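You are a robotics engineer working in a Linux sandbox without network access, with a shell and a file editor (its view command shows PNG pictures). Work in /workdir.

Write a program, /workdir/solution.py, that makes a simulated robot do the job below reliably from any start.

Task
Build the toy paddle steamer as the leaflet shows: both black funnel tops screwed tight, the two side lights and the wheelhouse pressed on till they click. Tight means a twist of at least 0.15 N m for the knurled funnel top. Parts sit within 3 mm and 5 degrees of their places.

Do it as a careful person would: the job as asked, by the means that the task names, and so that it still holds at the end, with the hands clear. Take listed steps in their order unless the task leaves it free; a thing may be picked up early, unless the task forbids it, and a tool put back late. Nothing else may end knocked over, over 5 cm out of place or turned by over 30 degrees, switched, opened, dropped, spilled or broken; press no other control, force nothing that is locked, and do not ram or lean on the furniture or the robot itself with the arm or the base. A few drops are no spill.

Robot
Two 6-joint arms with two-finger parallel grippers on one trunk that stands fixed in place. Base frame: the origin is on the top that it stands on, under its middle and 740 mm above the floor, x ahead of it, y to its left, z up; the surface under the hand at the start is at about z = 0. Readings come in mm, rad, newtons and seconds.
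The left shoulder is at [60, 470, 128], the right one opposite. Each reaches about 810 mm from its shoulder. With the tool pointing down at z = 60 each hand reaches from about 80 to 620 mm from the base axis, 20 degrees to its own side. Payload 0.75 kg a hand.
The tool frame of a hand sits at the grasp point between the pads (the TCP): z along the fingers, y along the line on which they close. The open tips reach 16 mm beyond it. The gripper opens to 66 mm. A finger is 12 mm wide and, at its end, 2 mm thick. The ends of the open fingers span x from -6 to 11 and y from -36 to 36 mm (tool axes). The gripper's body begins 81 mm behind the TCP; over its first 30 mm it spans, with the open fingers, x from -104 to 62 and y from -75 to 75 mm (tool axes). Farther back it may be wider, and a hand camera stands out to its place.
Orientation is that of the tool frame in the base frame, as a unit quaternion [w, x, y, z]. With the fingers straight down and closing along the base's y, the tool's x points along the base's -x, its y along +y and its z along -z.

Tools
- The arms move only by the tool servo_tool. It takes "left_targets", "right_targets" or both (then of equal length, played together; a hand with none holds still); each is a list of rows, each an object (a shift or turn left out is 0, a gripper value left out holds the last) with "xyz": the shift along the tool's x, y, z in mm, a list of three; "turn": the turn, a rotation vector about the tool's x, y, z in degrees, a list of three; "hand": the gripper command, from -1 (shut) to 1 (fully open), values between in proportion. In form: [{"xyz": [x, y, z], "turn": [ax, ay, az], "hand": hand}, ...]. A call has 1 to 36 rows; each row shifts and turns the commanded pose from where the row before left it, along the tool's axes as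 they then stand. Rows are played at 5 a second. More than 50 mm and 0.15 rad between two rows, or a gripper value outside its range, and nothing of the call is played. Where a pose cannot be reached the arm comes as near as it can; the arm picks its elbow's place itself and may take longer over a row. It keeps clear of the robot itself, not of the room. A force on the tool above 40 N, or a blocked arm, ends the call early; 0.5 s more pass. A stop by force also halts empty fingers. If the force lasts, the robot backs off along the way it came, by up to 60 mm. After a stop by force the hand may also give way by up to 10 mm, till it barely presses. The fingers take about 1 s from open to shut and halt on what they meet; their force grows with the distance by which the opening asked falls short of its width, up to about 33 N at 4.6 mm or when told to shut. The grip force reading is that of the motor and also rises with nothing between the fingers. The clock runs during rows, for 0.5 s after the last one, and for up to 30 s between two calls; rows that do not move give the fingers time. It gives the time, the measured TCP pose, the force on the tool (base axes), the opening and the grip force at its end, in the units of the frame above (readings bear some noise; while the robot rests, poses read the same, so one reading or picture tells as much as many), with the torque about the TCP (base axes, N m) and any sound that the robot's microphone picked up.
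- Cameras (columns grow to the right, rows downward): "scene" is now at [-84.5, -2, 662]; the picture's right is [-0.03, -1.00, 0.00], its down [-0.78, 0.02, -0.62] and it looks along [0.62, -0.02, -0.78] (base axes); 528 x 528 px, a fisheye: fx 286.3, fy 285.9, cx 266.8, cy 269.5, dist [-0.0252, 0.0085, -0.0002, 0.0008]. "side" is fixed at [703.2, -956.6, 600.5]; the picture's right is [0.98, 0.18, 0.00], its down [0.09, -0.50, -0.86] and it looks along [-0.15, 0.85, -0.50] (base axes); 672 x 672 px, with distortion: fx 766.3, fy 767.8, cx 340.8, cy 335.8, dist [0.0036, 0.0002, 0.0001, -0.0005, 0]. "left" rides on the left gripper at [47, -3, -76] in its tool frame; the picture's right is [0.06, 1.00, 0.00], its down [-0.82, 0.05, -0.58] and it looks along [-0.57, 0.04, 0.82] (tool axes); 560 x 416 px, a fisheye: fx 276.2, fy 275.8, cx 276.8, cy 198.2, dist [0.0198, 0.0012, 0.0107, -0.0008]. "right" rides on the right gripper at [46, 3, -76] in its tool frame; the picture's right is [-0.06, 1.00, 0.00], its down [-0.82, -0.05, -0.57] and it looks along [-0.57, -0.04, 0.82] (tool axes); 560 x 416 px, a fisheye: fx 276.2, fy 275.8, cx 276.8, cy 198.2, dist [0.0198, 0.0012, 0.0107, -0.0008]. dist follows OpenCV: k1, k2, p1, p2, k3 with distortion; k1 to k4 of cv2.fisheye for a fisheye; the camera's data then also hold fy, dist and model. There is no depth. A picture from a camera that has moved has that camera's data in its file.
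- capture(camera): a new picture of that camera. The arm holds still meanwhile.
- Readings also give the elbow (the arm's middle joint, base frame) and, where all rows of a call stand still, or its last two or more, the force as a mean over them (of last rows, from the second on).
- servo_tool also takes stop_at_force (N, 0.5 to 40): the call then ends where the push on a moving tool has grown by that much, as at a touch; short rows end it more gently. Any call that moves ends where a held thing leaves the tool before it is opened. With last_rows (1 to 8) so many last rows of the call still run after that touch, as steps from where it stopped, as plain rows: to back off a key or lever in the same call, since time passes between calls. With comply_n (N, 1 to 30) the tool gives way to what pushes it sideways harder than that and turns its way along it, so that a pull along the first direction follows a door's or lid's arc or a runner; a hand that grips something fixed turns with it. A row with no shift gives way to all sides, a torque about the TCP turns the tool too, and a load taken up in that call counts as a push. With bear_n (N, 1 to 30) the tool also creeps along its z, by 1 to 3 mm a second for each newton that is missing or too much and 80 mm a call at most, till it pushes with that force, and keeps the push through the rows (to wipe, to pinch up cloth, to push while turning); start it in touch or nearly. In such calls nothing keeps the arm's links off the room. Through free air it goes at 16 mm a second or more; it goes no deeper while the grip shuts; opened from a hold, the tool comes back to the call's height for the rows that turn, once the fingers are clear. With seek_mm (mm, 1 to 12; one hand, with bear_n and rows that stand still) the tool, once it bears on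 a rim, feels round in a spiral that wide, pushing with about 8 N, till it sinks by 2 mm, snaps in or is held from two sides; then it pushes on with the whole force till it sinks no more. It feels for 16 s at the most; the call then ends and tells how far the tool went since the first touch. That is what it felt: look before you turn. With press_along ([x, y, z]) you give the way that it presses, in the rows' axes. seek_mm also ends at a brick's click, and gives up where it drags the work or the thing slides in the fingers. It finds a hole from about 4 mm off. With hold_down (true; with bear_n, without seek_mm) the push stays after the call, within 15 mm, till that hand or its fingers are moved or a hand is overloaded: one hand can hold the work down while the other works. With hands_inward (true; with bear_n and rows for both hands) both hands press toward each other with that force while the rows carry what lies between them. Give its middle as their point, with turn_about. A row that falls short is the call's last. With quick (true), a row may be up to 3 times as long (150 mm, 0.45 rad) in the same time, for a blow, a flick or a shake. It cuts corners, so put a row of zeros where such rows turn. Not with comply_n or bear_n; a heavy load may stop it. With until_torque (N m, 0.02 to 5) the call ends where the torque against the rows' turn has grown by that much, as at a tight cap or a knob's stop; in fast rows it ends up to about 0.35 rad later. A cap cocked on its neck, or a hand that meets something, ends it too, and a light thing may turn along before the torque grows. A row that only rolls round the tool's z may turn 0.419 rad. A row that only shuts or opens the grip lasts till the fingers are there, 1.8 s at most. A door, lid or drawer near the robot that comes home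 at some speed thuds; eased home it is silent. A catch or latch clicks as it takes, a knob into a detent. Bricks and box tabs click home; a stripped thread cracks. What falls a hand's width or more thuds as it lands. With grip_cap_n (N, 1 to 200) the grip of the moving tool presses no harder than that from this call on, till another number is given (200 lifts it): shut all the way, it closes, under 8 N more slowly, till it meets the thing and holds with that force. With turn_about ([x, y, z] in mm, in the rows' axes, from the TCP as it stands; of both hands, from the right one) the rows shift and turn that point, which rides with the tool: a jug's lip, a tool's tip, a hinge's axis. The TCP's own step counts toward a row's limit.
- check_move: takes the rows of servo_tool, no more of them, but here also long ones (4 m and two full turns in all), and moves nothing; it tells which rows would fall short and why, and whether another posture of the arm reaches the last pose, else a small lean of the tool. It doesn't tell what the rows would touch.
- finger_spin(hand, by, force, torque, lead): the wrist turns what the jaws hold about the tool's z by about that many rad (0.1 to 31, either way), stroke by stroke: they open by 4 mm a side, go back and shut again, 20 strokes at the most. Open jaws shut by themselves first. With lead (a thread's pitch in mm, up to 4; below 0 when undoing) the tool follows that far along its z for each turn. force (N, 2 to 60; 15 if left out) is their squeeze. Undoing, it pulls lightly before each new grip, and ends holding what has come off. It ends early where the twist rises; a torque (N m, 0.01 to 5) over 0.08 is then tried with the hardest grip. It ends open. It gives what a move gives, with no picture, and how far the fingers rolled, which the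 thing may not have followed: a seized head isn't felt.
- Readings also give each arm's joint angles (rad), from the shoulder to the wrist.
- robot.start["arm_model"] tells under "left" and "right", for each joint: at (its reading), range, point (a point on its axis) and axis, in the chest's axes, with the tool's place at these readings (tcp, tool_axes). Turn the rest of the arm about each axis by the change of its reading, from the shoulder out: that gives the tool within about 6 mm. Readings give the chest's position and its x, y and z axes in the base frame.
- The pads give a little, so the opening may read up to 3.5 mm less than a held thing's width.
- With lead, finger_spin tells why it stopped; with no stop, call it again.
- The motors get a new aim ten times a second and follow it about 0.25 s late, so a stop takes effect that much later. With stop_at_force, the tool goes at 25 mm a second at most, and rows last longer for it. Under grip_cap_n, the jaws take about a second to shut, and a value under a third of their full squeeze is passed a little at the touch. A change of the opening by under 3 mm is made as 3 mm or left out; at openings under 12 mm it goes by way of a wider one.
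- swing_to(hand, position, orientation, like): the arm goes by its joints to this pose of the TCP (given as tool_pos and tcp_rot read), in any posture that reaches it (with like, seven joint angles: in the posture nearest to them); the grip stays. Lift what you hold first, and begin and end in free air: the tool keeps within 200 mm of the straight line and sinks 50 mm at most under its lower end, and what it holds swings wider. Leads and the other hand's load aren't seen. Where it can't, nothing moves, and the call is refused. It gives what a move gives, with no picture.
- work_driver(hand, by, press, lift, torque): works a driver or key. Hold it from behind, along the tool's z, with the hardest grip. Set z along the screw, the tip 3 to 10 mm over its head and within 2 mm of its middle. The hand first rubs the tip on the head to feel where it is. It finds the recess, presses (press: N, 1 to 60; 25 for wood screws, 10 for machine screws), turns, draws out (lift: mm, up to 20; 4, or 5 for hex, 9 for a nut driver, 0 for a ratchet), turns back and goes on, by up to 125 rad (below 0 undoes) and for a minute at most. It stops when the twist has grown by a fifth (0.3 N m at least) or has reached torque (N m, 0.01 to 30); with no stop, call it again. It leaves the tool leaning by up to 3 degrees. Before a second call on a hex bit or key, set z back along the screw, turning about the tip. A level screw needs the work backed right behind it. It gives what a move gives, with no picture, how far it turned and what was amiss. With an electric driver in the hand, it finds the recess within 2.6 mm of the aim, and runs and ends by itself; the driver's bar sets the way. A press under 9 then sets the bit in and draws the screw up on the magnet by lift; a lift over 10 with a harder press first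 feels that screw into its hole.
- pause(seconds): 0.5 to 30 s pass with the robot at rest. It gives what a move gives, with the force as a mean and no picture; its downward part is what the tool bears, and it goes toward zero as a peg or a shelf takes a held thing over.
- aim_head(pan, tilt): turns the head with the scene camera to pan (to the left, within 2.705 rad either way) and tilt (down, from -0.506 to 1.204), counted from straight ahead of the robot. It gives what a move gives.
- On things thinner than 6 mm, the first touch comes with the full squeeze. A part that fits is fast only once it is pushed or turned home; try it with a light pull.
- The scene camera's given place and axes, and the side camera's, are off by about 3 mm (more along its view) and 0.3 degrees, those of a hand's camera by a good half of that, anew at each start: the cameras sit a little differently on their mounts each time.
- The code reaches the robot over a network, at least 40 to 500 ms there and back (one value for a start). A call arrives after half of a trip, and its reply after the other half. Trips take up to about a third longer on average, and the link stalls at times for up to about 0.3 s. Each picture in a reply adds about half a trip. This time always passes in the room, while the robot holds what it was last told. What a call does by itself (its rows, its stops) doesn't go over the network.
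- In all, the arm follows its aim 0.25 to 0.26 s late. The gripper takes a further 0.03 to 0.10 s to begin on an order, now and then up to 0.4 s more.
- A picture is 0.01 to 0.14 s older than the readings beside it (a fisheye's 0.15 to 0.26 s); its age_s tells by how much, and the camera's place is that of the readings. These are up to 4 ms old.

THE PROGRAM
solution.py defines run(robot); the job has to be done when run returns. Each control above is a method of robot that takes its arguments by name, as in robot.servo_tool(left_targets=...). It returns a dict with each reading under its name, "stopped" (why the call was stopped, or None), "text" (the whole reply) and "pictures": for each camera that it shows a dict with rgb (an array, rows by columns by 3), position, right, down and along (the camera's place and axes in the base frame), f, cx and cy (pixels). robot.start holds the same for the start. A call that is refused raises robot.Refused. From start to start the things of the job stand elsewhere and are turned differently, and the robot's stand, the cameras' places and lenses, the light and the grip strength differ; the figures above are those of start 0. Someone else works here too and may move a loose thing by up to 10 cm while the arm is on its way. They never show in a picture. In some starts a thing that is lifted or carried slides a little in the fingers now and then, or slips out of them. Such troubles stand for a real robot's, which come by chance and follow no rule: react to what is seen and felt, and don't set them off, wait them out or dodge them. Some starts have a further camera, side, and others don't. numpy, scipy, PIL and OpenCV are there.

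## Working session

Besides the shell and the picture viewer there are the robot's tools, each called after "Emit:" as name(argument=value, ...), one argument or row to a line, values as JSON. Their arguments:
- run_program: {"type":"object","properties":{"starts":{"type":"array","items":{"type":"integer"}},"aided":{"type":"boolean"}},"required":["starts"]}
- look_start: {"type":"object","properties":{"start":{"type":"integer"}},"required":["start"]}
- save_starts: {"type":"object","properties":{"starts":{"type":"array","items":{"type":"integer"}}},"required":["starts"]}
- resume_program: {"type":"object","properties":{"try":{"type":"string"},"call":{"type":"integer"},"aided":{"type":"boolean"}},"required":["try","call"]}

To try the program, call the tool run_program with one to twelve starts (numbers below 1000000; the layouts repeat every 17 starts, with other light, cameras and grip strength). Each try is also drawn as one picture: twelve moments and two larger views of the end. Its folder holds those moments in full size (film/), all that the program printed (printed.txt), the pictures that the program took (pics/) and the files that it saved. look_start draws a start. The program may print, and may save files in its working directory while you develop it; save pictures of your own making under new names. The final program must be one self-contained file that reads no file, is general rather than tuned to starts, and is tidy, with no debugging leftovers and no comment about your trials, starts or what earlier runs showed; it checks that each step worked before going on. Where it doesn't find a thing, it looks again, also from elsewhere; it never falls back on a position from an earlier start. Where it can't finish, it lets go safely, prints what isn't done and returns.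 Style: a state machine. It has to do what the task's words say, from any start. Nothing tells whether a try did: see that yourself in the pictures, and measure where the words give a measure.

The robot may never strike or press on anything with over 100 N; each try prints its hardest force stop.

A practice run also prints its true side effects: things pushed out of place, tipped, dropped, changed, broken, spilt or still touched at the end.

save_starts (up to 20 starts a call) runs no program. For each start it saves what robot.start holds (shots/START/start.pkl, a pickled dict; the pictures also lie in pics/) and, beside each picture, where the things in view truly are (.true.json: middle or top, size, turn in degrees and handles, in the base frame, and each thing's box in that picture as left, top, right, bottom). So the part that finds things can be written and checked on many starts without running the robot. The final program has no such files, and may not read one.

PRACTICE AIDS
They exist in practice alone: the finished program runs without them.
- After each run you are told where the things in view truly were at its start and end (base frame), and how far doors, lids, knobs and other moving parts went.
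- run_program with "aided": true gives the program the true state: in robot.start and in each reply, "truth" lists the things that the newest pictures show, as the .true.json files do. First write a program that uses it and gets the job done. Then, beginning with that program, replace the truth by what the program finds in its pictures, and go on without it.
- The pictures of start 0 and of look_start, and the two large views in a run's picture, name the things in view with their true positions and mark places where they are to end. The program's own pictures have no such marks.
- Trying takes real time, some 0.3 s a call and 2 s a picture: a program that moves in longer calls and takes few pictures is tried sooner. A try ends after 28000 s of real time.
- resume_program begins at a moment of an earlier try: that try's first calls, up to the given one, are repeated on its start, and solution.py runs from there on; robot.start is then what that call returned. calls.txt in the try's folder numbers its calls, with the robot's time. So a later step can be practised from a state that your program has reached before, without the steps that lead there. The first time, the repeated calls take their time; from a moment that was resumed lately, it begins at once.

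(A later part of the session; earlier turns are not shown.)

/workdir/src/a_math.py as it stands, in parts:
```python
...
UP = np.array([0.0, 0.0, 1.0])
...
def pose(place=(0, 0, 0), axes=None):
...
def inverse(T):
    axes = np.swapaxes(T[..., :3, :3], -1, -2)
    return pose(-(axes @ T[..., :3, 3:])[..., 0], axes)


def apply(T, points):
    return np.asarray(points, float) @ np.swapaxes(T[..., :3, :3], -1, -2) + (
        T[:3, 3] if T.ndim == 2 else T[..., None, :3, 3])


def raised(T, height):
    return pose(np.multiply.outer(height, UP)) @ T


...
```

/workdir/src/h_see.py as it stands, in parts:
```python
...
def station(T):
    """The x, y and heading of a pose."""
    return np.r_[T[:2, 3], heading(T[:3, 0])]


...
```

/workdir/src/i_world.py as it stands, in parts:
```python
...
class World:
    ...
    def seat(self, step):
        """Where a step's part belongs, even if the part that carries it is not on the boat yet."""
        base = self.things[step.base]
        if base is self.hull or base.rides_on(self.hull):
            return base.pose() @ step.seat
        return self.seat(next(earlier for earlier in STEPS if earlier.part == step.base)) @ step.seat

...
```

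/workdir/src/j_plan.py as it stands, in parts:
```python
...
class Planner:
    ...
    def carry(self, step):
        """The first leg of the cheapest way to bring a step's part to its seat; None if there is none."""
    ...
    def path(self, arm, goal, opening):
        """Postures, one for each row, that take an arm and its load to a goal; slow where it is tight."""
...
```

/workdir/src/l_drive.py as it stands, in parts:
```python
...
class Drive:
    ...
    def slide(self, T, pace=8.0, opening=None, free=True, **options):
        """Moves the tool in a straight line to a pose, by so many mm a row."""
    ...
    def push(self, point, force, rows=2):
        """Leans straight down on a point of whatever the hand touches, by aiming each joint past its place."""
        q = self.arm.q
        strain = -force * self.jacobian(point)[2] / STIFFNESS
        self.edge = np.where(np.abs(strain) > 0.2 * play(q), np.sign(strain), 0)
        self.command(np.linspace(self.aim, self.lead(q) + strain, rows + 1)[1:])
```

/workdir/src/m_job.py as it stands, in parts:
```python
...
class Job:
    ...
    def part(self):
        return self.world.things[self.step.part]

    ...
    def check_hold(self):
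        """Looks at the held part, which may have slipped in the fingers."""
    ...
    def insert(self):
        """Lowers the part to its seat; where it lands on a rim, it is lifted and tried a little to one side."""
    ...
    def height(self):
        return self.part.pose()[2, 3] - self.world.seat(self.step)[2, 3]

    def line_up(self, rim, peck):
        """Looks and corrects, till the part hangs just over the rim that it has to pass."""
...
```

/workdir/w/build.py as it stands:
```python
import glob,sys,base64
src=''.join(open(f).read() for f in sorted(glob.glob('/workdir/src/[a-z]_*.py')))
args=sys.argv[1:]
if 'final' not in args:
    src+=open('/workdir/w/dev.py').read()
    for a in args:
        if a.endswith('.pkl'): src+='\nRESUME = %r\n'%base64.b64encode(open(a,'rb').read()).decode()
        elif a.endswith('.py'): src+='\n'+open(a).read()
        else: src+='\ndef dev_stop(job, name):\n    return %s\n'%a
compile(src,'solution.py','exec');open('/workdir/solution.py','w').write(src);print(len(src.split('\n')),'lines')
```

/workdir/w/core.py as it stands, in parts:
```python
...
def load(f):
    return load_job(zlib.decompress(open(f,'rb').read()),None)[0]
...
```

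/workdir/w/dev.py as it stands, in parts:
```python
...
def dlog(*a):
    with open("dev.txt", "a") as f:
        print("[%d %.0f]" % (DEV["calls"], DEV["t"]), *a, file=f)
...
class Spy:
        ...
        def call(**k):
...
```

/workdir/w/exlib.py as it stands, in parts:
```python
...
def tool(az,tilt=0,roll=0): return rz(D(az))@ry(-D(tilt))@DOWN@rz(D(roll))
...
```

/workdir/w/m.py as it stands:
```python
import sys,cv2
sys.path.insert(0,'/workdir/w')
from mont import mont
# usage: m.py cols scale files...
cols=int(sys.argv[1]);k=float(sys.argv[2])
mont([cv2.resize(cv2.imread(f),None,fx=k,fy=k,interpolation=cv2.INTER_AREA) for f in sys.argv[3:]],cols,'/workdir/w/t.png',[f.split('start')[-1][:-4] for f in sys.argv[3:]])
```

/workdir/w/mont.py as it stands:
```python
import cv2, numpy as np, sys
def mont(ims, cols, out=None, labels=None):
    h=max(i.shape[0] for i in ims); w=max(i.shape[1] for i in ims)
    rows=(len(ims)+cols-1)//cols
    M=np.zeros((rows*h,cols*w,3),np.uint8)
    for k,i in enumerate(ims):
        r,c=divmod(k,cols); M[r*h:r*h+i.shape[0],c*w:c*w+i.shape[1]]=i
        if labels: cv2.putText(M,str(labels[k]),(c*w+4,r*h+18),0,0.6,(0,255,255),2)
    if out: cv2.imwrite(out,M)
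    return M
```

View /workdir/w/t.png

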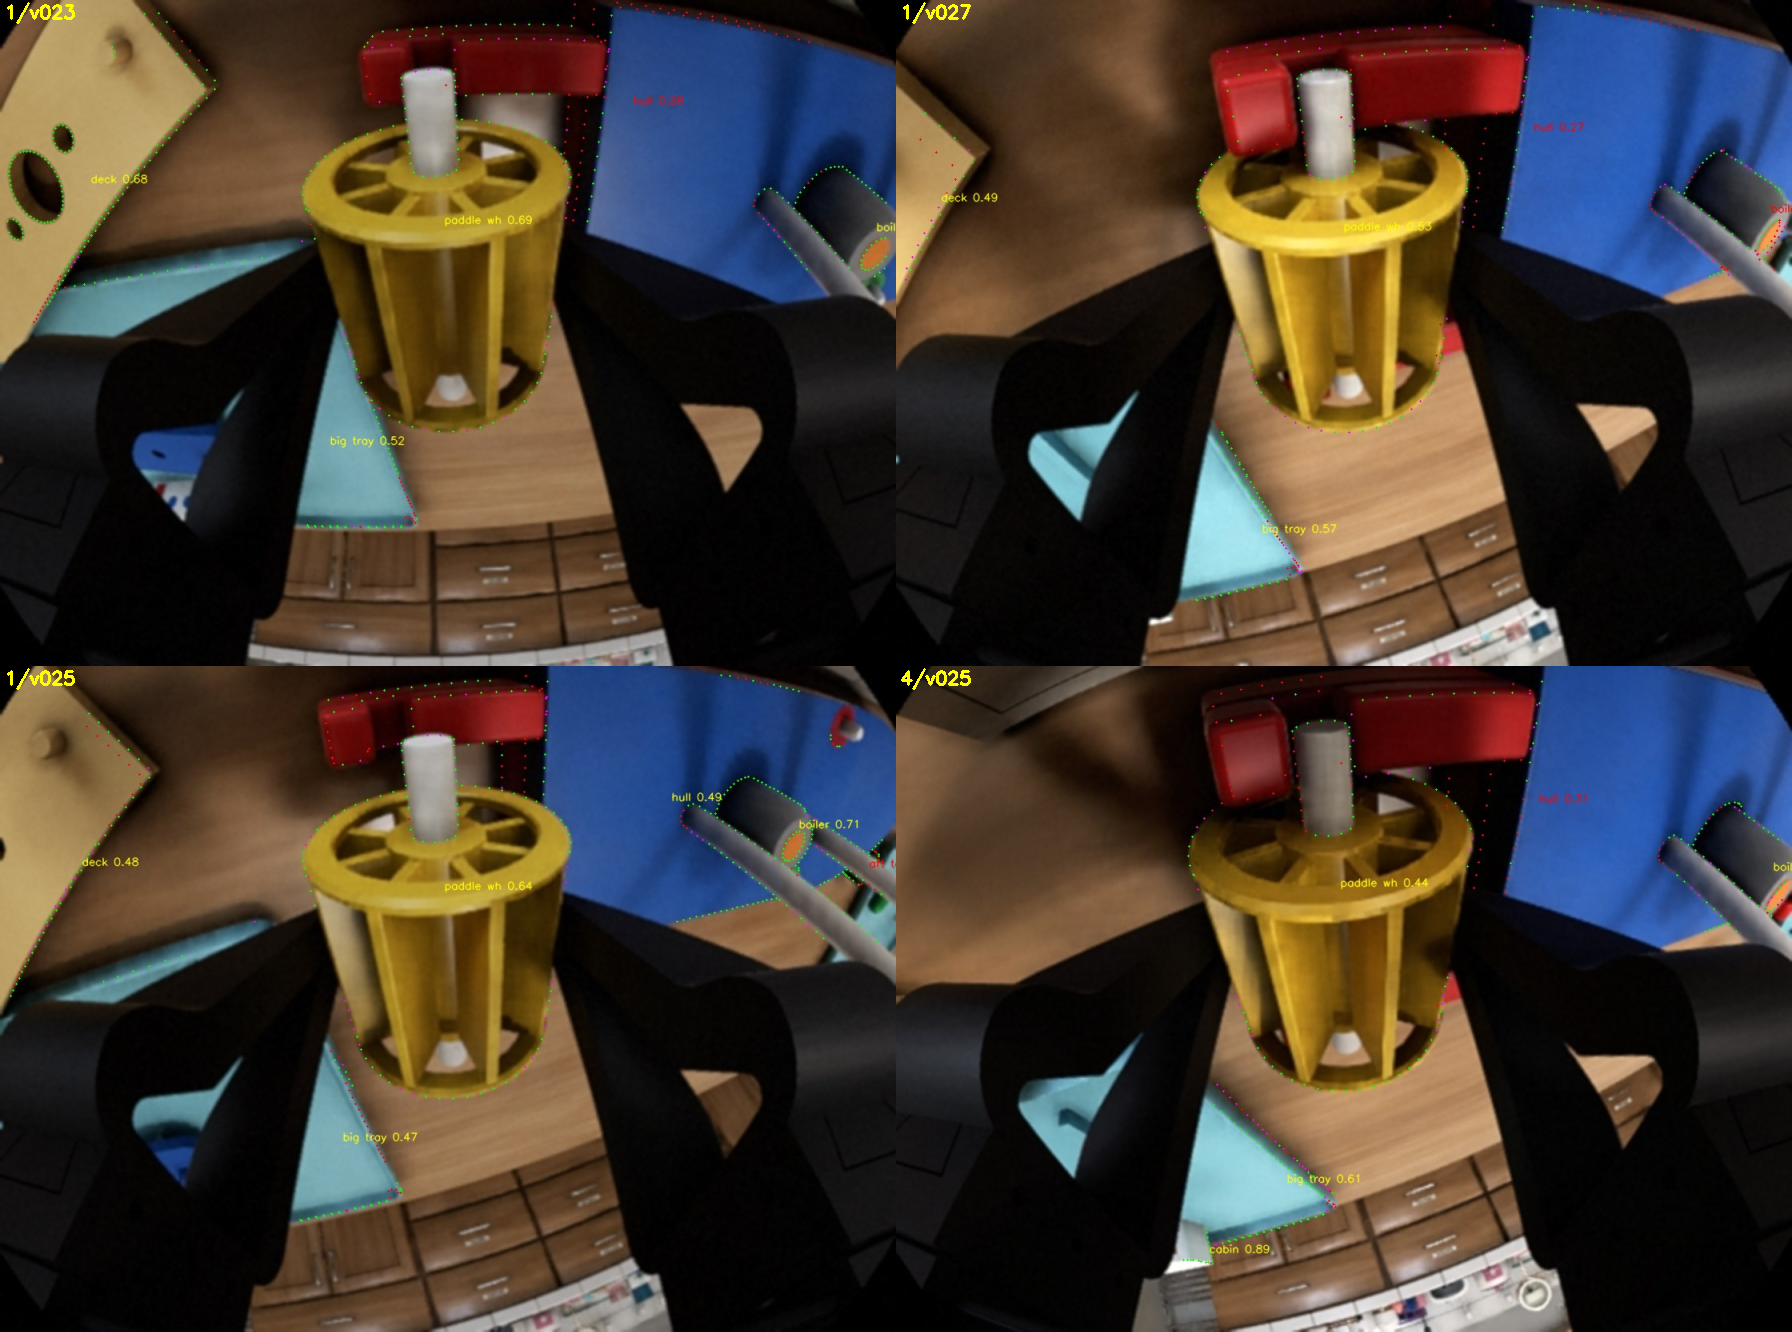

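```bash
cd /workdir/w; python - <<'E'
import json,glob
d=json.load(open(glob.glob('/workdir/shots/0/pics/*scene*.true.json')[0]))
print(d.keys()); print(d['things'][0]); print([ (k,v) for k,v in d.items() if k!='things'])
E
echo; sed -n '/^.*INSPECT boiler/,$p' ../runs/011_start2/dev.txt | cut -c1-220 | grep -v "settled\|slide" | head -16; echo; sed -n '/^.*INSPECT green/,$p' ../runs/011_start5/dev.txt | cut -c1-220 | grep -v "settled\|slide\|course\|CHOOSE\|travel" | head -12; echo; sed -n '/^.*INSPECT green/,$p' ../runs/011_start3/dev.txt | cut -c1-220 | head -5;  grep -n "seated" ../runs/011_start*/dev.txt | cut -c12-
```

```text
dict_keys(['time_s', 'things'])
{'name': 'steamer hull', 'centre': [524.0, -23.0, 68.0], 'size': [318.0, 100.0, 135.0], 'yaw': 143.0, 'tilt': 0, 'foot_top_z': [0.0, 135.0], 'box': [233, 220, 305, 284]}
[('time_s', 0.0)]

[91 195] INSPECT boiler try 1
[92 202]     travel l 18 at [362. 470. 246.] q [ -1 -21 175   1 159  -1] off [-2.1 -1.   6.7] bias [ 3 -4  9  1 -8  0]
[93 205]     travel r 12 at [ 517. -459.  139.] q [ -25   30  160   69  125 -168] off [-0.7 -0.6  1. ] bias [-1  2  3  4 -4 -4]
[95 206]   look v021 right cabin:0.77 hull:0.61 paddlew:0.56 roof:0.69 deck:0.77 boiler:0.56 mast:0.17! bigtray:0.45 smalltr:0.48
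[95 206]   plan boiler right cost 8.8 lean 40 griptilt 40 w 28.0 at [ 546. -392.   43.] stop (array([250., 100.,   0.]), array([0., 0., 1.])) 3.5s
[95 206] TAKE boiler try 1
[96 216]     travel r 23 at [ 549. -424.   76.] q [-18  63 131  73 144 113] off [ 0.2 -2.4 -0.8] bias [ 1  2  2  5 -2 -1]
[98 218]   look v022 right deck:0.47 roof:0.65 cabin:0.61 paddlew:0.62 boiler:0.53 bigtray:0.67
[101 223]     fingers 0.0 -> 26.5
[102 225] SET_DOWN boiler try 1
[102 225] SETBACK no free path
[102 225] RECOVER boiler try 1
[105 231]   look v023 right roof:0.47 paddlew:0.51 boiler:0.59 hull:0.75 bigtray:0.71
[105 231] SET_DOWN boiler try 2
[105 231] SETBACK no free path
[105 231] RECOVER boiler try 2

[289 414] INSPECT green light try 1
[293 421]   look v053 left wheelho:0.57 captain:0.69 greenli:0.63 smalltr:0.51
[293 421]   plan None 2.4s
[293 421] INSPECT green light try 2
[296 427]   look v054 left foretop:0.96 sailor:0.68 wheelho:0.71 captain:0.56 liferin:0.53 greenli:0.26! afttop:0.94 smalltr:0.35
[296 427] INSPECT green light try 3
[299 432]   look v055 left hull:0.69 foretop:0.90 captain:0.69 redligh:0.89 greenli:0.24! cabin:0.69 roof:0.43! smalltr:0.47 bigtray:0.62
[299 432] INSPECT green light try 4
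[303 442]   look v056 right mast:0.60 forefun:0.74 foretop:0.93 sailor:0.72 wheelho:0.74 afttop:0.93 captain:0.67 redligh:0.80 greenli:0.04! liferin:0.54 smalltr:0.39
[303 442] INSPECT green light try 5
[306 445]   look v057 right mast:0.57 forefun:0.64 foretop:0.80 sailor:0.58 wheelho:0.72 captain:0.56 greenli:0.27! afttop:0.96 redligh:0.68 smalltr:0.36
[306 445] INSPECT green light try 6

_start1/dev.txt:86:[90 169]   seated True [-0.5  0.7  0.1] 0.7
_start1/dev.txt:182:[172 284]   seated False [0.  0.2 2.4] 179.6
_start1/dev.txt:185:[175 289]   seated False [0.1 0.3 3.4] 179.5
_start1/dev.txt:188:[178 292]   seated False [-0.2  0.4  3. ] 179.3
_start3/dev.txt:82:[86 156]   seated True [-0.3  0.1 -0.1] 0.8
_start3/dev.txt:261:[252 373]   seated False [ 1.3 -2.1  1. ] 179.2
_start3/dev.txt:265:[256 381]   seated False [ 0.6 -2.4  0.9] 179.5
_start4/dev.txt:80:[83 160]   seated True [ 0.4 -0.3  0.1] 0.4
_start4/dev.txt:208:[197 322]   seated True [ 0.4 -0.2  1.7] 0.1
_start5/dev.txt:127:[146 231]   seated True [0.2 0.3 0.7] 0.1
_start5/dev.txt:239:[251 360]   seated False [ 0.2 -1.1  2.3] 179.2
_start5/dev.txt:242:[254 366]   seated False [ 0.2 -1.1  2.9] 179.1
_start5/dev.txt:281:[289 414]   seated True [ 0.2 -0.1  1.5] 179.3
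```

```bash
cd /workdir/w; sed -n '/^.*INSERT green/,$p' ../runs/011_start4/dev.txt | cut -c1-170 | head -64
```

```text
[236 389] INSERT green light try 3
[237 396]     travel l 32 at [423.  23.  80.] q [-61  91  95 -97 146 183] off [1.9 1.9 4.7] bias [ 1 -5  3 -4  2  3]
[239 397]   look v047 left hull:0.47 greenli:0.70 deck:0.47 roof:0.52 cabin:0.62 bigtray:0.41
[240 399]     slide l by [ -0.5   0.3 -10.1] off [1.  2.2 1.1] ang 9 F [ 0.  -2.1  3.1]
[241 400]     slide l by [-1.  -2.2 -1.1] off [-0.1  0.3 -0.3] ang 6 F [-14.   10.3   3.1]
[241 400]     settled 1.5 in 2 off [-0.1  0.3 -0.3] ang 6
[241 400]     settled 1.5 in 0 off [-0.1  0.3 -0.3] ang 6
[243 402]   look v048 left hull:0.45 greenli:0.68 deck:0.46 roof:0.57 cabin:0.43! bigtray:0.53
[244 403]     slide l by [0.2 2.9 0.5] off [-0.5 -0.1 -1.5] ang 8 F [13.4 -9.5 -4.3]
[244 403]     settled 1.5 in 1 off [-0.5 -0.1 -1.5] ang 8
[244 403]     settled 1.5 in 0 off [-0.5 -0.1 -1.5] ang 8
[246 404]   look v049 left hull:0.45 greenli:0.58 deck:0.54 roof:0.59 cabin:0.61 bigtray:0.48
[247 406]     slide l by [-1.3  1.2 -2.4] off [-0.2 -0.4  0.4] ang 3 F [14.5 -9.2 -4.1]
[247 406]     settled 0.5 in 0 off [-0.1 -0.4  0.4] ang 3
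[248 408]     slide l by [-0.  -0.  -7.9] off [-0.2 -1.6  4.9] ang 9 F [ 4.6 -2.7  5.1] touch
[249 409]     push 5 moved [-0.8  1.3  0.4] F [-2.  -1.3 11.6]
[249 409]   lower from 9.0 to 3.6 False h 8.9 xy [-0.7 -0.3]
[250 410]     slide l by [-0. -0.  6.] off [-0.  -0.  -1.2] ang 7 F [-0.5  1.2 -4.9] touch
[252 411]   look v050 left hull:0.45 greenli:0.52 deck:0.52 roof:0.54 cabin:0.50 bigtray:0.54
[253 413]     slide l by [-0.1  2.3 -3.2] off [ 1.4 -0.7  7.1] ang 17 F [ 6.6 -5.8  0.1]
[254 414]     slide l by [-1.4  0.7 -7.1] off [-0.   0.3 -2.7] ang 8 F [-2.3  1.1  2.3]
[255 415]     slide l by [ 0.  -0.3  2.7] off [-0.3  0.4 -2.3] ang 8 F [-13.6   8.6   1.9]
[256 416]     slide l by [ 0.3 -0.4  2.3] off [ 0.1  0.1 -0.7] ang 3 F [-0.6 -0.1 -4.7]
[256 416]     settled 0.5 in 3 off [ 0.1  0.1 -0.7] ang 3
[257 417]     slide l by [-0.  -0.  -6.8] off [ 0.9 -0.5  4.7] ang 16 F [-12.    7.1   5.7] touch
[258 418]     push 5 moved [-0.6 -0.3  0.6] F [ 6.  -7.  12.5]
[258 418]   lower from 8.9 to 3.6 False h 8.8 xy [ 0.8 -0.3]
[259 420]     slide l by [-0. -0.  6.] off [ 0.3  0.5 -2.3] ang 9 F [-0.3  0.  -4.7] touch
[261 421]   look v051 left hull:0.45 greenli:0.64 deck:0.54 cabin:0.58 roof:0.58 bigtray:0.52
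[262 422]     settled 1.5 in 1 off [ 1.1 -0.2  3. ] ang 35
[262 422]     settled 1.5 in 0 off [ 1.1 -0.2  3. ] ang 35
[264 424]   look v052 left hull:0.45 greenli:0.57 deck:0.58 roof:0.50 cabin:0.61 bigtray:0.52
[265 425]     slide l by [ 0.3  1.5 -7.4] off [ 0.5 -0.9  7.2] ang 17 F [ 9.2 -6.5 -0.5]
[266 426]     slide l by [-0.5  0.9 -7.2] off [-0.2  0.  -2.6] ang 13 F [-7.1  4.8  4.2]
[267 427]     slide l by [ 0.2 -0.   2.6] off [-0.2  0.7 -2.8] ang 10 F [ 9.2 -7.8 -2.5]
[268 428]     slide l by [ 0.2 -0.7  2.8] off [-0.5 -0.3 -1.6] ang 3 F [14.5 -9.5 -4.3]
[268 428]     settled 0.5 in 3 off [-0.4 -0.3 -1.6] ang 3
[269 430]     slide l by [-0.  -0.  -5.9] off [-0.6 -1.   4.5] ang 9 F [-0.3  2.8  5.5] touch
[270 431]     push 5 moved [-0.7 -0.4  0.8] F [ 2.5 -5.7 12.4]
[270 431]   lower from 8.8 to 3.6 False h 8.6 xy [-0.4 -1.3]
[271 432]     slide l by [-0. -0.  6.] off [ 0.1  0.7 -1.8] ang 8 F [-1.3  0.7 -4.3] touch
[273 434]   look v053 left hull:0.45 greenli:0.52 deck:0.54 roof:0.58 cabin:0.56 bigtray:0.54
[274 435]     slide l by [-0.4  3.1 -0.3] off [1.2 0.1 1. ] ang 9 F [14.4 -8.7 -3.1]
[274 435]     settled 1.5 in 1 off [1.3 0.1 1. ] ang 9
[274 435]     settled 1.5 in 0 off [1.3 0.1 1. ] ang 9
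[276 436]   look v054 left hull:0.46 greenli:0.52 deck:0.54 cabin:0.63 roof:0.56 bigtray:0.52
[277 438]     settled 1.5 in 1 off [-0.5  1.1  0.8] ang 11
[277 438]     settled 1.5 in 0 off [-0.5  1.1  0.8] ang 11
[279 439]   look v055 left hull:0.46 greenli:0.49 deck:0.54 cabin:0.54 roof:0.57 bigtray:0.54
[280 441]     slide l by [-1.1  0.3 -4.6] off [-1.  -0.3 -1. ] ang 5 F [ 15.4 -11.   -3.7]
[281 442]     slide l by [1.  0.3 1. ] off [-1.6 -0.5 -1.4] ang 6 F [ 5.7 -3.1 -3.9]
[282 443]     slide l by [1.6 0.5 1.4] off [-0.7  1.4 -1.9] ang 7 F [ 8.  -5.4 -4.8]
[286 447]     slide l by [-1.1  0.8 -1.7] off [ 0.2 -0.6  2.1] ang 2 F [-14.    9.4   0.9]
[286 447]     settled 0.5 in 6 off [ 0.2 -0.6  2.1] ang 2
[287 448]     slide l by [-0.  -0.  -9.6] off [-0.1 -1.1  5.3] ang 11 F [-7.   6.3  6.7] touch
[288 450]     push 5 moved [-1.1  0.   0.4] F [ 0.7 -3.9 12.6]
[288 450]   lower from 8.6 to 3.6 False h 8.8 xy [-1.2 -1.3]
[289 451]     slide l by [-0. -0.  6.] off [ 0.6  0.4 -0.1] ang 7 F [ 0.  -0.6 -5.2] touch
[291 452]   look v056 left hull:0.47 greenli:0.69 deck:0.57 cabin:0.49 roof:0.49 bigtray:0.55
[292 454]     slide l by [-1.1  2.9 -1.1] off [1.7 1.5 3.5] ang 12 F [ 8.7 -6.6 -1.3]
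[293 455]     slide l by [-1.7 -1.5 -3.5] off [-0.3 -0.8 -0.5] ang 4 F [-13.   11.1   1.3]
[293 455]     settled 1.5 in 2 off [-0.3 -0.8 -0.5] ang 4
[293 455]     settled 1.5 in 0 off [-0.3 -0.8 -0.5] ang 4
[295 456]   look v057 left hull:0.46 greenli:0.65 deck:0.58 cabin:0.55 roof:0.50 bigtray:0.54
```

```bash
cd /workdir/w; grep "lower from\|plan\|look v04[4-6]" ../runs/011_start4/dev.txt | cut -c1-190 | tail -32;  python m.py 2 0.8 ../runs/011_start4/v046.jpg ../runs/011_start4/v049.jpg ../runs/011_start5/v053.jpg ../runs/011_start5/v054.jpg
```

```text
[226 370]   look v044 left mast:0.73 wheelho:0.62 greenli:0.41! liferin:0.75 smalltr:0.52
[229 376]   look v045 left mast:0.72 wheelho:0.66 greenli:0.44 captain:0.66 foretop:0.96 afttop:0.94 liferin:0.57 sailor:0.57 cabin:0.45! smalltr:0.59 bigtray:0.60
[229 376]   plan green light left cost 4.2 lean 29 griptilt 60 w 16.0 at [490. 459.  18.] stop None 0.3s
[232 382]   look v046 left mast:0.72 wheelho:0.67 greenli:0.43 smalltr:0.41
[249 409]   lower from 9.0 to 3.6 False h 8.9 xy [-0.7 -0.3]
[258 418]   lower from 8.9 to 3.6 False h 8.8 xy [ 0.8 -0.3]
[270 431]   lower from 8.8 to 3.6 False h 8.6 xy [-0.4 -1.3]
[288 450]   lower from 8.6 to 3.6 False h 8.8 xy [-1.2 -1.3]
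[304 466]   lower from 8.8 to 3.6 False h 8.5 xy [2.  1.3]
[320 483]   lower from 8.5 to 3.6 False h 8.7 xy [-0.8 -1.4]
[334 497]   lower from 8.7 to 3.6 False h 8.2 xy [-1.8  1.1]
[345 509]   lower from 8.2 to 3.6 False h 8.4 xy [1.4 1.3]
[360 525]   lower from 8.4 to 3.6 False h 9.0 xy [2.7 1.5]
[374 539]   lower from 9.0 to 3.6 False h 8.8 xy [-1.8 -1.2]
[389 555]   lower from 8.8 to 3.6 False h 9.2 xy [-1.6  1.9]
[398 564]   lower from 9.0 to 3.6 False h 9.1 xy [ 1.8 -2.1]
[415 582]   lower from 9.0 to 3.6 False h 9.0 xy [-1.5  1.5]
[424 592]   lower from 9.0 to 3.6 False h 9.3 xy [ 0.5 -1.5]
[441 610]   lower from 9.0 to 3.6 False h 8.6 xy [0.6 1.1]
[450 620]   lower from 8.6 to 3.6 False h 8.7 xy [0.6 0.5]
[462 633]   lower from 8.7 to 3.6 False h 8.5 xy [-2.2 -1.7]
[475 647]   lower from 8.5 to 3.6 False h 8.9 xy [-1.2 -1.1]
[490 662]   lower from 8.9 to 3.6 False h 9.0 xy [0.6 0.6]
[500 673]   lower from 9.0 to 3.6 False h 8.6 xy [0.  0.1]
[510 683]   lower from 8.6 to 3.6 False h 8.8 xy [0.1 2. ]
[516 690]   lower from 8.8 to 3.6 False h 8.2 xy [-0.6  1.4]
[528 702]   lower from 8.2 to 3.6 False h 8.5 xy [-0.2  1.7]
[536 711]   lower from 8.5 to 3.6 False h 8.6 xy [-2.3 -1.4]
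[550 725]   lower from 8.6 to 3.6 False h 8.7 xy [1.8 0. ]
[570 745]   lower from 8.7 to 3.6 False h 8.0 xy [ 0.  -0.4]
[578 754]   lower from 8.0 to 3.6 False h 8.5 xy [-1.3  0.3]
[584 760]   lower from 8.5 to 3.6 False h 8.5 xy [ 1.7 -0.4]
```

View /workdir/w/t.png

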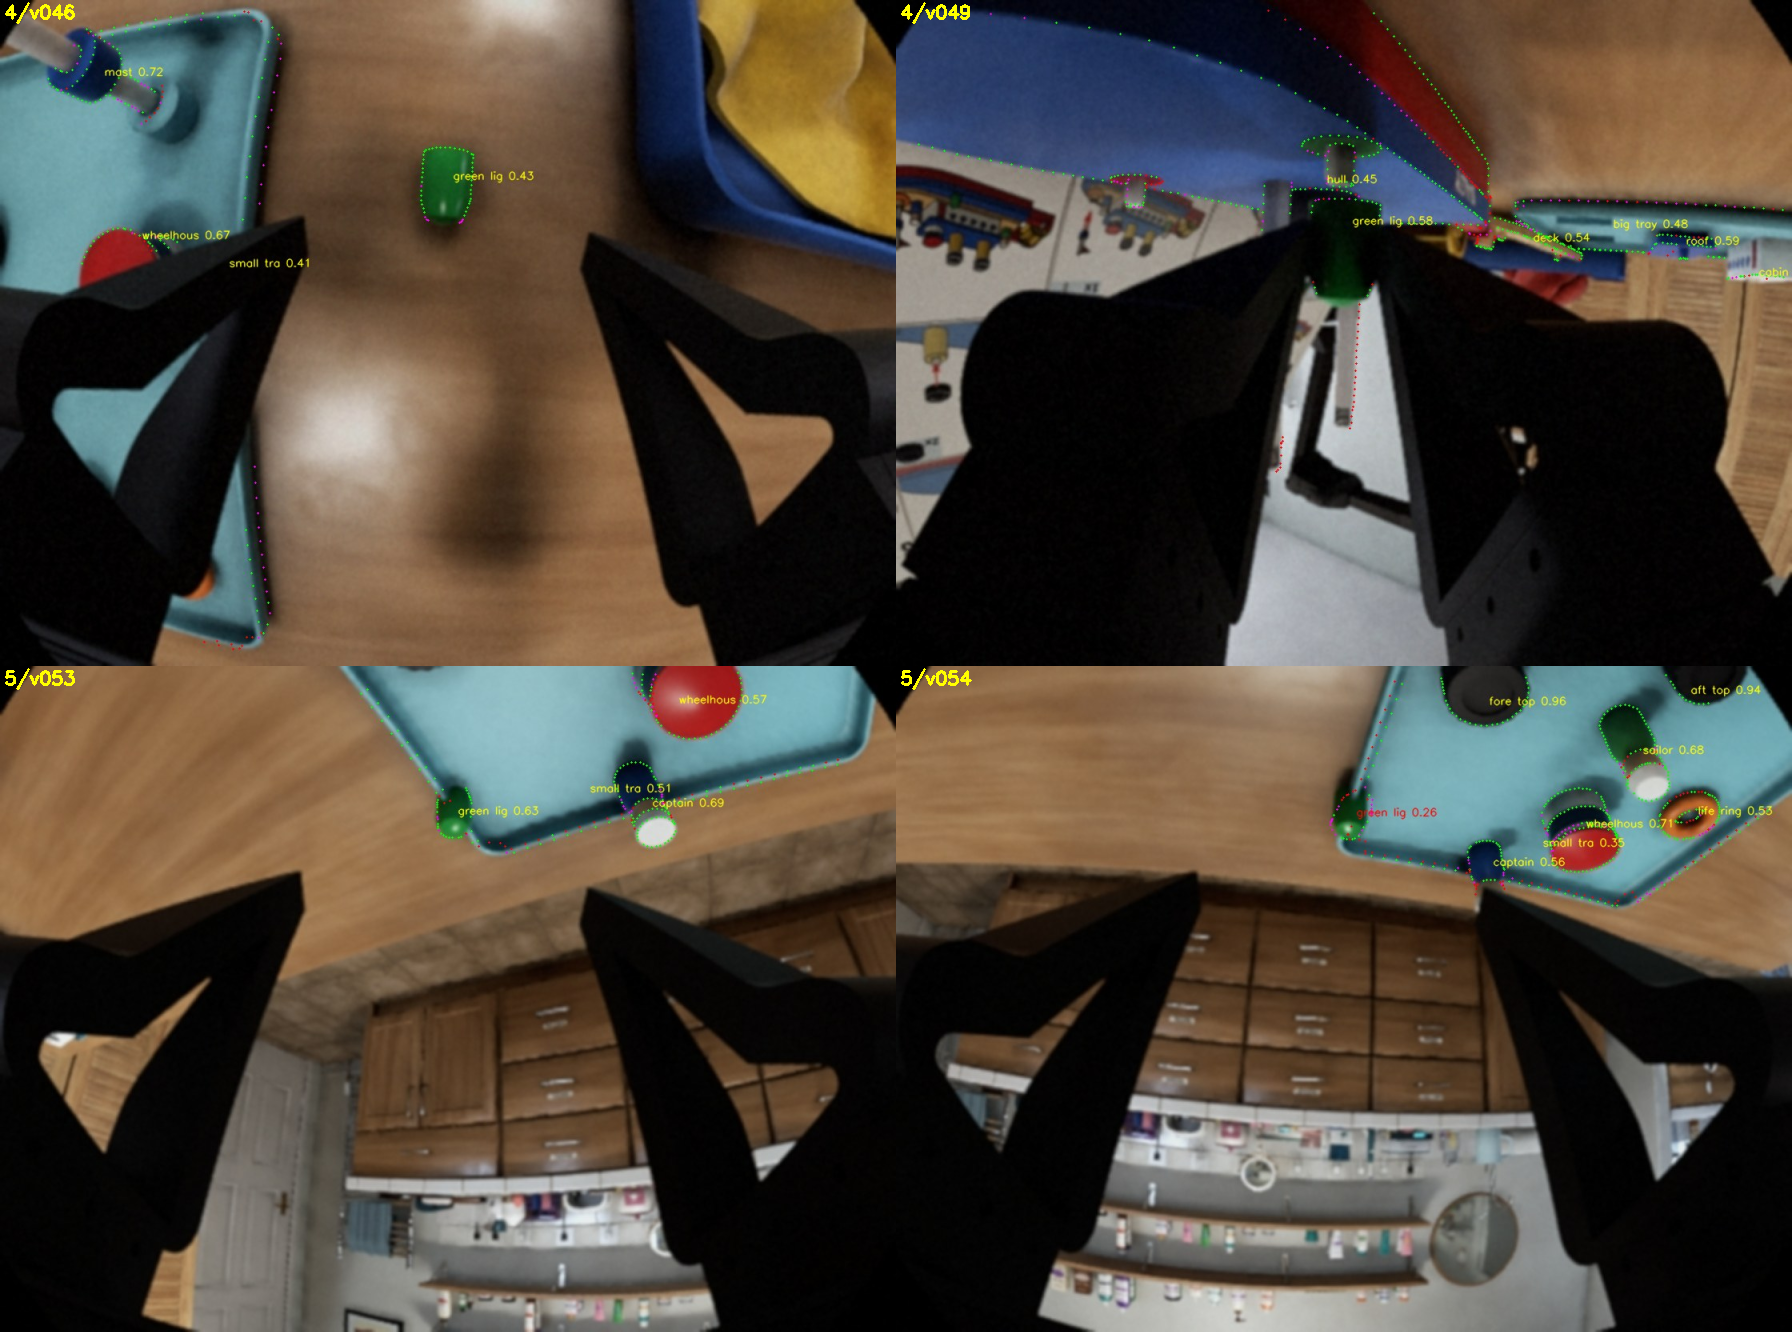

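```bash
cd /workdir/w; cat > x2.py <<'E'
def dev_run(job, state):
    arm, drive = job.arm, job.drive
    job.line_up(9, np.zeros(3))
    drive.slide(raised(arm.tool.pose(), 4 - job.height()), 3, free=False)
    def rep(tag):
        dlog(tag, "h %.1f" % job.height(), (job.part.pose() - job.world.seat(job.step))[:2, 3], drive.force)
    for f in (5, 10, 15, 20):
        drive.push(job.part.pose()[:3, 3], f); rep(f)
    job.check_hold(); rep("seen")
    if job.height() > 5:
        drive.push(job.part.pose()[:3, 3], 1); rep(1)
        down = (arm.tool.pose()[:3, :3].T @ -UP).tolist()
        r = drive.call("servo_tool", **{arm.name + "_targets": [{}] * 3}, bear_n=12, seek_mm=4, press_along=down)
        dlog(r["text"]); dlog(list(r)); rep("seek")
        job.check_hold(); rep("seen")
E
python build.py ../runs/011_start4/w049.pkl x2.py; grep -n "^24[3-6]\b\|^ *24[3-6]" ../runs/011_start4/calls.txt | cut -c1-150
```

```text
2388 lines
243:243 401.8 s capture
244:244 403.3 s servo_tool
245:245 404.5 s pause
246:246 404.8 s capture
```

Emit:
resume_program(
  try="011_start4",
  call=244,
)

```text
start 4: the program ran to its end; ended at 414 s after 10 calls; force stops 0; side effects: ps hull is still touched; ps green lamp is still touched; picture: runs/012_start4/film.png
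truly, at the start (base frame, mm): steamer hull middle [530.0, -45.0, 68.0], turned -43.0 degrees; toy boiler middle [537.0, -270.0, 25.0], turned 90.0 degrees; paddle wheel middle [632.0, -272.0, 27.0], turned 90.0 degrees; steamer deck middle [373.0, -397.0, 23.0], turned 100.0 degrees; steamer cabin middle [632.0, -404.0, 21.0], turned 90.0 degrees; cabin roof middle [537.0, -393.0, 21.0], turned 90.0 degrees; steamer funnel middle [355.0, 210.0, 20.0], turned 153.0 degrees; steamer funnel middle [458.0, 223.0, 24.0], turned -18.0 degrees; life ring middle [642.0, 357.0, 9.0], turned 90.0 degrees; flag mast middle [458.0, 357.0, 54.0], turned 90.0 degrees; toy captain middle [571.0, 286.0, 23.0], turned -130.0 degrees; toy sailor middle [580.0, 178.0, 19.0], turned 154.0 degrees; knurled funnel top middle [508.0, 248.0, 12.0], turned 57.0 degrees; knurled funnel top middle [620.0, 310.0, 12.0], turned 171.0 degrees; red side light middle [504.0, 185.0, 8.0], turned -171.0 degrees; green side light middle [612.0, 271.0, 12.0], turned -95.0 degrees
truly, at the end (base frame, mm): steamer hull middle [370.0, -9.0, 68.0], turned 83.0 degrees; toy boiler middle [369.0, -24.0, 41.0], turned 126.0 degrees; paddle wheel middle [352.0, -151.0, 29.0], turned 83.0 degrees; steamer deck middle [373.0, -397.0, 23.0], turned 100.0 degrees; steamer cabin middle [632.0, -404.0, 21.0], turned 90.0 degrees; cabin roof middle [537.0, -393.0, 21.0], turned 90.0 degrees; steamer funnel middle [355.0, 210.0, 20.0], turned 153.0 degrees; steamer funnel middle [458.0, 223.0, 24.0], turned -18.0 degrees; life ring middle [642.0, 357.0, 9.0], turned 90.0 degrees; flag mast middle [458.0, 357.0, 54.0], turned 90.0 degrees; toy captain middle [571.0, 286.0, 23.0], turned -130.0 degrees; toy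 sailor middle [580.0, 178.0, 19.0], turned 154.0 degrees; knurled funnel top middle [508.0, 248.0, 12.0], turned 57.0 degrees; knurled funnel top middle [620.0, 310.0, 12.0], turned 171.0 degrees; red side light middle [504.0, 185.0, 8.0], turned -171.0 degrees; green side light middle [423.0, 38.0, 48.0], turned 85.0 degrees
```

```bash
cd /workdir/w; cut -c1-400 ../runs/012_start4/dev.txt; ls ../runs/012_start4/pics ../runs/012_start4/*.jpg
```

```text
[246 404]   look v049 left hull:0.45 greenli:0.64 deck:0.50 roof:0.60 cabin:0.50 bigtray:0.56
[247 406]     slide l by [-1.3  1.2 -2.5] off [-0.2 -0.2 -0.4] ang 4 F [13.8 -9.5 -4.6]
[247 406]     settled 0.5 in 0 off [-0.2 -0.2 -0.4] ang 4
[248 408]     slide l by [-0.  -0.  -7.1] off [-0.4 -1.2  4.8] ang 7 F [-1.   1.9  4.5] touch
[249 409]     push 5 moved [-0.4  0.1  0.5] F [  8.6 -10.1  11.9]
[249 409] 5 h 8.9 [-0.4 -1. ] [  8.6 -10.1  11.9]
[250 410]     push 10 moved [-1.9  1.9  0.9] F [-0.7 -3.7 21.6]
[250 410] 10 h 8.8 [-1.2  2.1] [-0.7 -3.7 21.6]
[251 411]     push 15 moved [  4.5  12.3 -11.5] F [-1.3 -4.9 25.3]
[251 411] 15 h -3.9 [ 5.  16.8] [-1.3 -4.9 25.3]
[252 412]     push 20 moved [-0.8  3.   0.8] F [-3.8 -9.  35.7]
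[252 412] 20 h -4.0 [ 6.7 21.9] [-3.8 -9.  35.7]
[254 414]   look v050 left hull:0.49 boiler:0.02! greenli:0.00! roof:0.69
[254 414] seen h -4.6 [9.1 9.7] [-3.8 -9.1 36.7]
../runs/012_start4/v049.jpg
../runs/012_start4/v050.jpg

../runs/012_start4/pics:
286_left.json
286_left.png
294_left.json
294_left.png
```

```bash
cd /workdir/w; cat > x2.py <<'E'
def dev_run(job, state):
    arm, drive = job.arm, job.drive
    job.line_up(9, np.zeros(3))
    drive.slide(raised(arm.tool.pose(), 7 - job.height()), 3, free=False)
    def rep(tag):
        dlog(tag, "h %.1f" % job.height(), (job.part.pose() - job.world.seat(job.step))[:2, 3], drive.force)
    job.check_hold(); rep("seen")
    down = (arm.tool.pose()[:3, :3].T @ -UP).tolist()
    r = drive.call("servo_tool", **{arm.name + "_targets": [{}] * 3}, bear_n=12, seek_mm=4, press_along=down)
    dlog(r["text"][:330]); dlog([k for k in r if "left" not in k and "right" not in k]); rep("seek")
    job.check_hold(); rep("seen")
E
python build.py ../runs/011_start4/w049.pkl x2.py
```

```text
2384 lines
```

Emit:
resume_program(
  try="011_start4",
  call=244,
)

```text
start 4: the program ran to its end; ended at 423 s after 9 calls; force stops 0; side effects: ps green lamp is still touched; picture: runs/013_start4/film.png
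truly, at the start (base frame, mm): steamer hull middle [530.0, -45.0, 68.0], turned -43.0 degrees; toy boiler middle [537.0, -270.0, 25.0], turned 90.0 degrees; paddle wheel middle [632.0, -272.0, 27.0], turned 90.0 degrees; steamer deck middle [373.0, -397.0, 23.0], turned 100.0 degrees; steamer cabin middle [632.0, -404.0, 21.0], turned 90.0 degrees; cabin roof middle [537.0, -393.0, 21.0], turned 90.0 degrees; steamer funnel middle [355.0, 210.0, 20.0], turned 153.0 degrees; steamer funnel middle [458.0, 223.0, 24.0], turned -18.0 degrees; life ring middle [642.0, 357.0, 9.0], turned 90.0 degrees; flag mast middle [458.0, 357.0, 54.0], turned 90.0 degrees; toy captain middle [571.0, 286.0, 23.0], turned -130.0 degrees; toy sailor middle [580.0, 178.0, 19.0], turned 154.0 degrees; knurled funnel top middle [508.0, 248.0, 12.0], turned 57.0 degrees; knurled funnel top middle [620.0, 310.0, 12.0], turned 171.0 degrees; red side light middle [504.0, 185.0, 8.0], turned -171.0 degrees; green side light middle [612.0, 271.0, 12.0], turned -95.0 degrees
truly, at the end (base frame, mm): steamer hull middle [377.0, -24.0, 68.0], turned 81.0 degrees; toy boiler middle [375.0, -38.0, 41.0], turned 124.0 degrees; paddle wheel middle [354.0, -165.0, 29.0], turned 81.0 degrees; steamer deck middle [373.0, -397.0, 23.0], turned 100.0 degrees; steamer cabin middle [632.0, -404.0, 21.0], turned 90.0 degrees; cabin roof middle [537.0, -393.0, 21.0], turned 90.0 degrees; steamer funnel middle [355.0, 210.0, 20.0], turned 153.0 degrees; steamer funnel middle [458.0, 223.0, 24.0], turned -18.0 degrees; life ring middle [642.0, 357.0, 9.0], turned 90.0 degrees; flag mast middle [458.0, 357.0, 54.0], turned 90.0 degrees; toy captain middle [571.0, 286.0, 23.0], turned -130.0 degrees;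 toy sailor middle [580.0, 178.0, 19.0], turned 154.0 degrees; knurled funnel top middle [508.0, 248.0, 12.0], turned 57.0 degrees; knurled funnel top middle [620.0, 310.0, 12.0], turned 171.0 degrees; red side light middle [504.0, 185.0, 8.0], turned -171.0 degrees; green side light middle [411.0, 20.0, 46.0], turned 86.0 degrees
```

```bash
cd /workdir/w; cut -c1-400 ../runs/013_start4/dev.txt; python - <<'E'
import cv2,glob
from mont import mont
fs=sorted(glob.glob('/workdir/runs/013_start4/pics/*.png'))+sorted(glob.glob('/workdir/runs/012_start4/pics/*.png'))[-1:]
mont([cv2.resize(((cv2.imread(f)[50:200,200:360]/255.)**0.6*255).astype('uint8'),None,fx=3,fy=3,interpolation=cv2.INTER_CUBIC) for f in fs],4,'t.png',[f[-12:] for f in fs])
E
```

```text
[246 404]   look v049 left hull:0.47 greenli:0.72 deck:0.46 roof:0.59 cabin:0.28! bigtray:0.50
[247 406]     slide l by [-1.2  1.3 -2.4] off [-0.4 -0.1 -0.2] ang 4 F [ 15.3 -10.6  -4.5]
[247 406]     settled 0.5 in 0 off [-0.4 -0.1 -0.2] ang 4
[248 407]     slide l by [-0.  -0.  -4.3] off [-0.9 -0.1  1.7] ang 4 F [-2.9  3.   3. ] touch
[250 409]   look v050 left hull:0.45 greenli:0.63 deck:0.46 cabin:0.24! roof:0.59 bigtray:0.57
[250 409] seen h 8.7 [-0.1 -2. ] [-2.8  4.   3.9]
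[251 421]    !! servo_tool stopped in row 3 (left hand): it sank and bears again, or is held from two sides; the commanded pose is now the measured one []
[251 421] t: 420.8
left_tool_pos: [406.1, 22.9, 38.4]
left_tcp_rot: [0.21, 0.792, 0.381, -0.428]
left_ft_force: [-8.1, 6.4, 0.7]
left_mean force: [1.0, 0.97, 10.05]
left_torque: [-0.14, -0.13, 0.06]
left_width: 15.0
left_finger_force: 32.7
left_joint angles: [0.613, 0.908, 0.0, 1.068, 1.016, 1.396, -1.95]
left_elbow: [283.8, 312.9, 265.9]
[251 421] ['stopped', 'text', 't', 'chest position', 'chest axes', 'head pan, tilt', 'pictures']
[251 421] seek h -0.3 [-9.3  0.7] [-8.1  6.4  0.7]
[253 422]   hunt hull False [369.1 -36.9   1.4]
[253 422]   look v051 left hull:0.28! deck:0.33! roof:0.55 cabin:0.63 bigtray:0.62
[253 422] seen h -0.4 [-8.7 -0.9] [-5.6  3.3  1.3]
```

View /workdir/w/t.png

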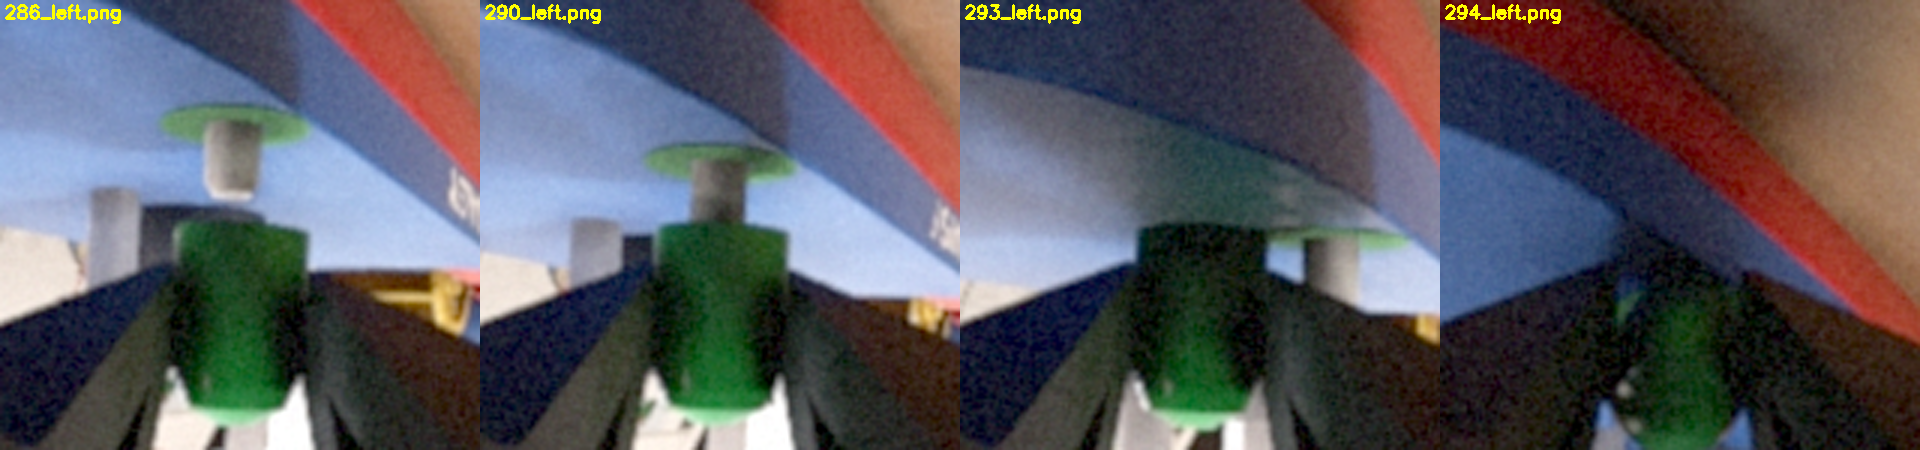

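```bash
cd /workdir/w; ls ../runs/011_start4/s05*; python - <<'E'
from core import *
job=load(sorted(glob.glob('/workdir/runs/011_start4/s0*.pkl'))[-1])
w=job.world
print('light',apply(job.part.pose(),job.part.kind.shape.centre),'seat',w.seat(job.step)[:3,3],'hull mid',apply(w.hull.pose(),(15.9,0,0)),np.degrees(station(w.hull.pose())[2]))
print('eye',job.arm.camera.pose()[:3,3],job.arm.camera.pose()[:3,2])
for n in (46,47,48,49,50,55,60,70,80,99):
    j=load('/workdir/runs/011_start4/w%03d.pkl'%n)
    if j.arm.held: print(n,apply(j.part.local,(0,0,10)),j.part.local[:3,2])
    else: print(n,j.part.pose()[:3,3], apply(inverse(j.carry.grip),(0,0,10)))
E
python - <<'E'
import cv2,glob,sys
sys.path.insert(0,'/workdir/w')
from mont import mont
fs=sorted(glob.glob('/workdir/runs/011_start4/pics/*_left.png'))
import json
out=[]
for f in fs:
    p=json.load(open(f[:-4]+'.json'))['position']
    out.append((f[-12:-9],[round(x) for x in p]))
print(out[:22])
E
```

```text
../runs/011_start4/s0585_recover.pkl
../runs/011_start4/s0588_insert.pkl
light [416.11  21.07  78.67] seat [413.21  23.84  33.  ] hull mid [369.12 -12.85  -0.  ] 83.861506891361
eye [471.87 103.81  94.28] [-0.56 -0.83 -0.02]
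46 [471.   457.98   7.43] [ 3. -0. 13.]
47 [ 3.59 -0.02 11.87] [-0.87 -0.   -0.5 ]
48 [ 2.38  0.08 14.43] [-0.88  0.   -0.48]
49 [ 1.74  0.11 15.81] [-0.87  0.   -0.49]
50 [ 1.65  0.12 15.76] [-0.87  0.   -0.5 ]
55 [ 1.3   0.18 15.89] [-0.85  0.01 -0.53]
60 [ 1.43  0.14 15.68] [-0.85  0.01 -0.52]
70 [ 1.7   0.26 13.54] [-0.82  0.03 -0.58]
80 [ 1.51  0.3  14.21] [-0.83  0.02 -0.56]
99 [ 0.9   0.31 14.68] [-0.81  0.01 -0.58]
[('000', [316, 206, 300]), ('033', [472, 322, 263]), ('037', [524, 415, 256]), ('041', [330, 375, 249]), ('045', [370, 200, 268]), ('235', [537, 282, 208]), ('238', [537, 263, 121]), ('249', [484, 497, 132]), ('255', [482, 496, 145]), ('258', [438, 451, 213]), ('262', [510, 448, 149]), ('265', [416, 574, 177]), ('268', [508, 450, 147]), ('276', [470, 91, 70]), ('280', [470, 89, 56]), ('283', [471, 91, 57]), ('289', [471, 89, 63]), ('299', [473, 91, 61]), ('302', [472, 90, 66]), ('311', [471, 89, 65]), ('314', [472, 92, 64]), ('318', [470, 93, 63])]
```

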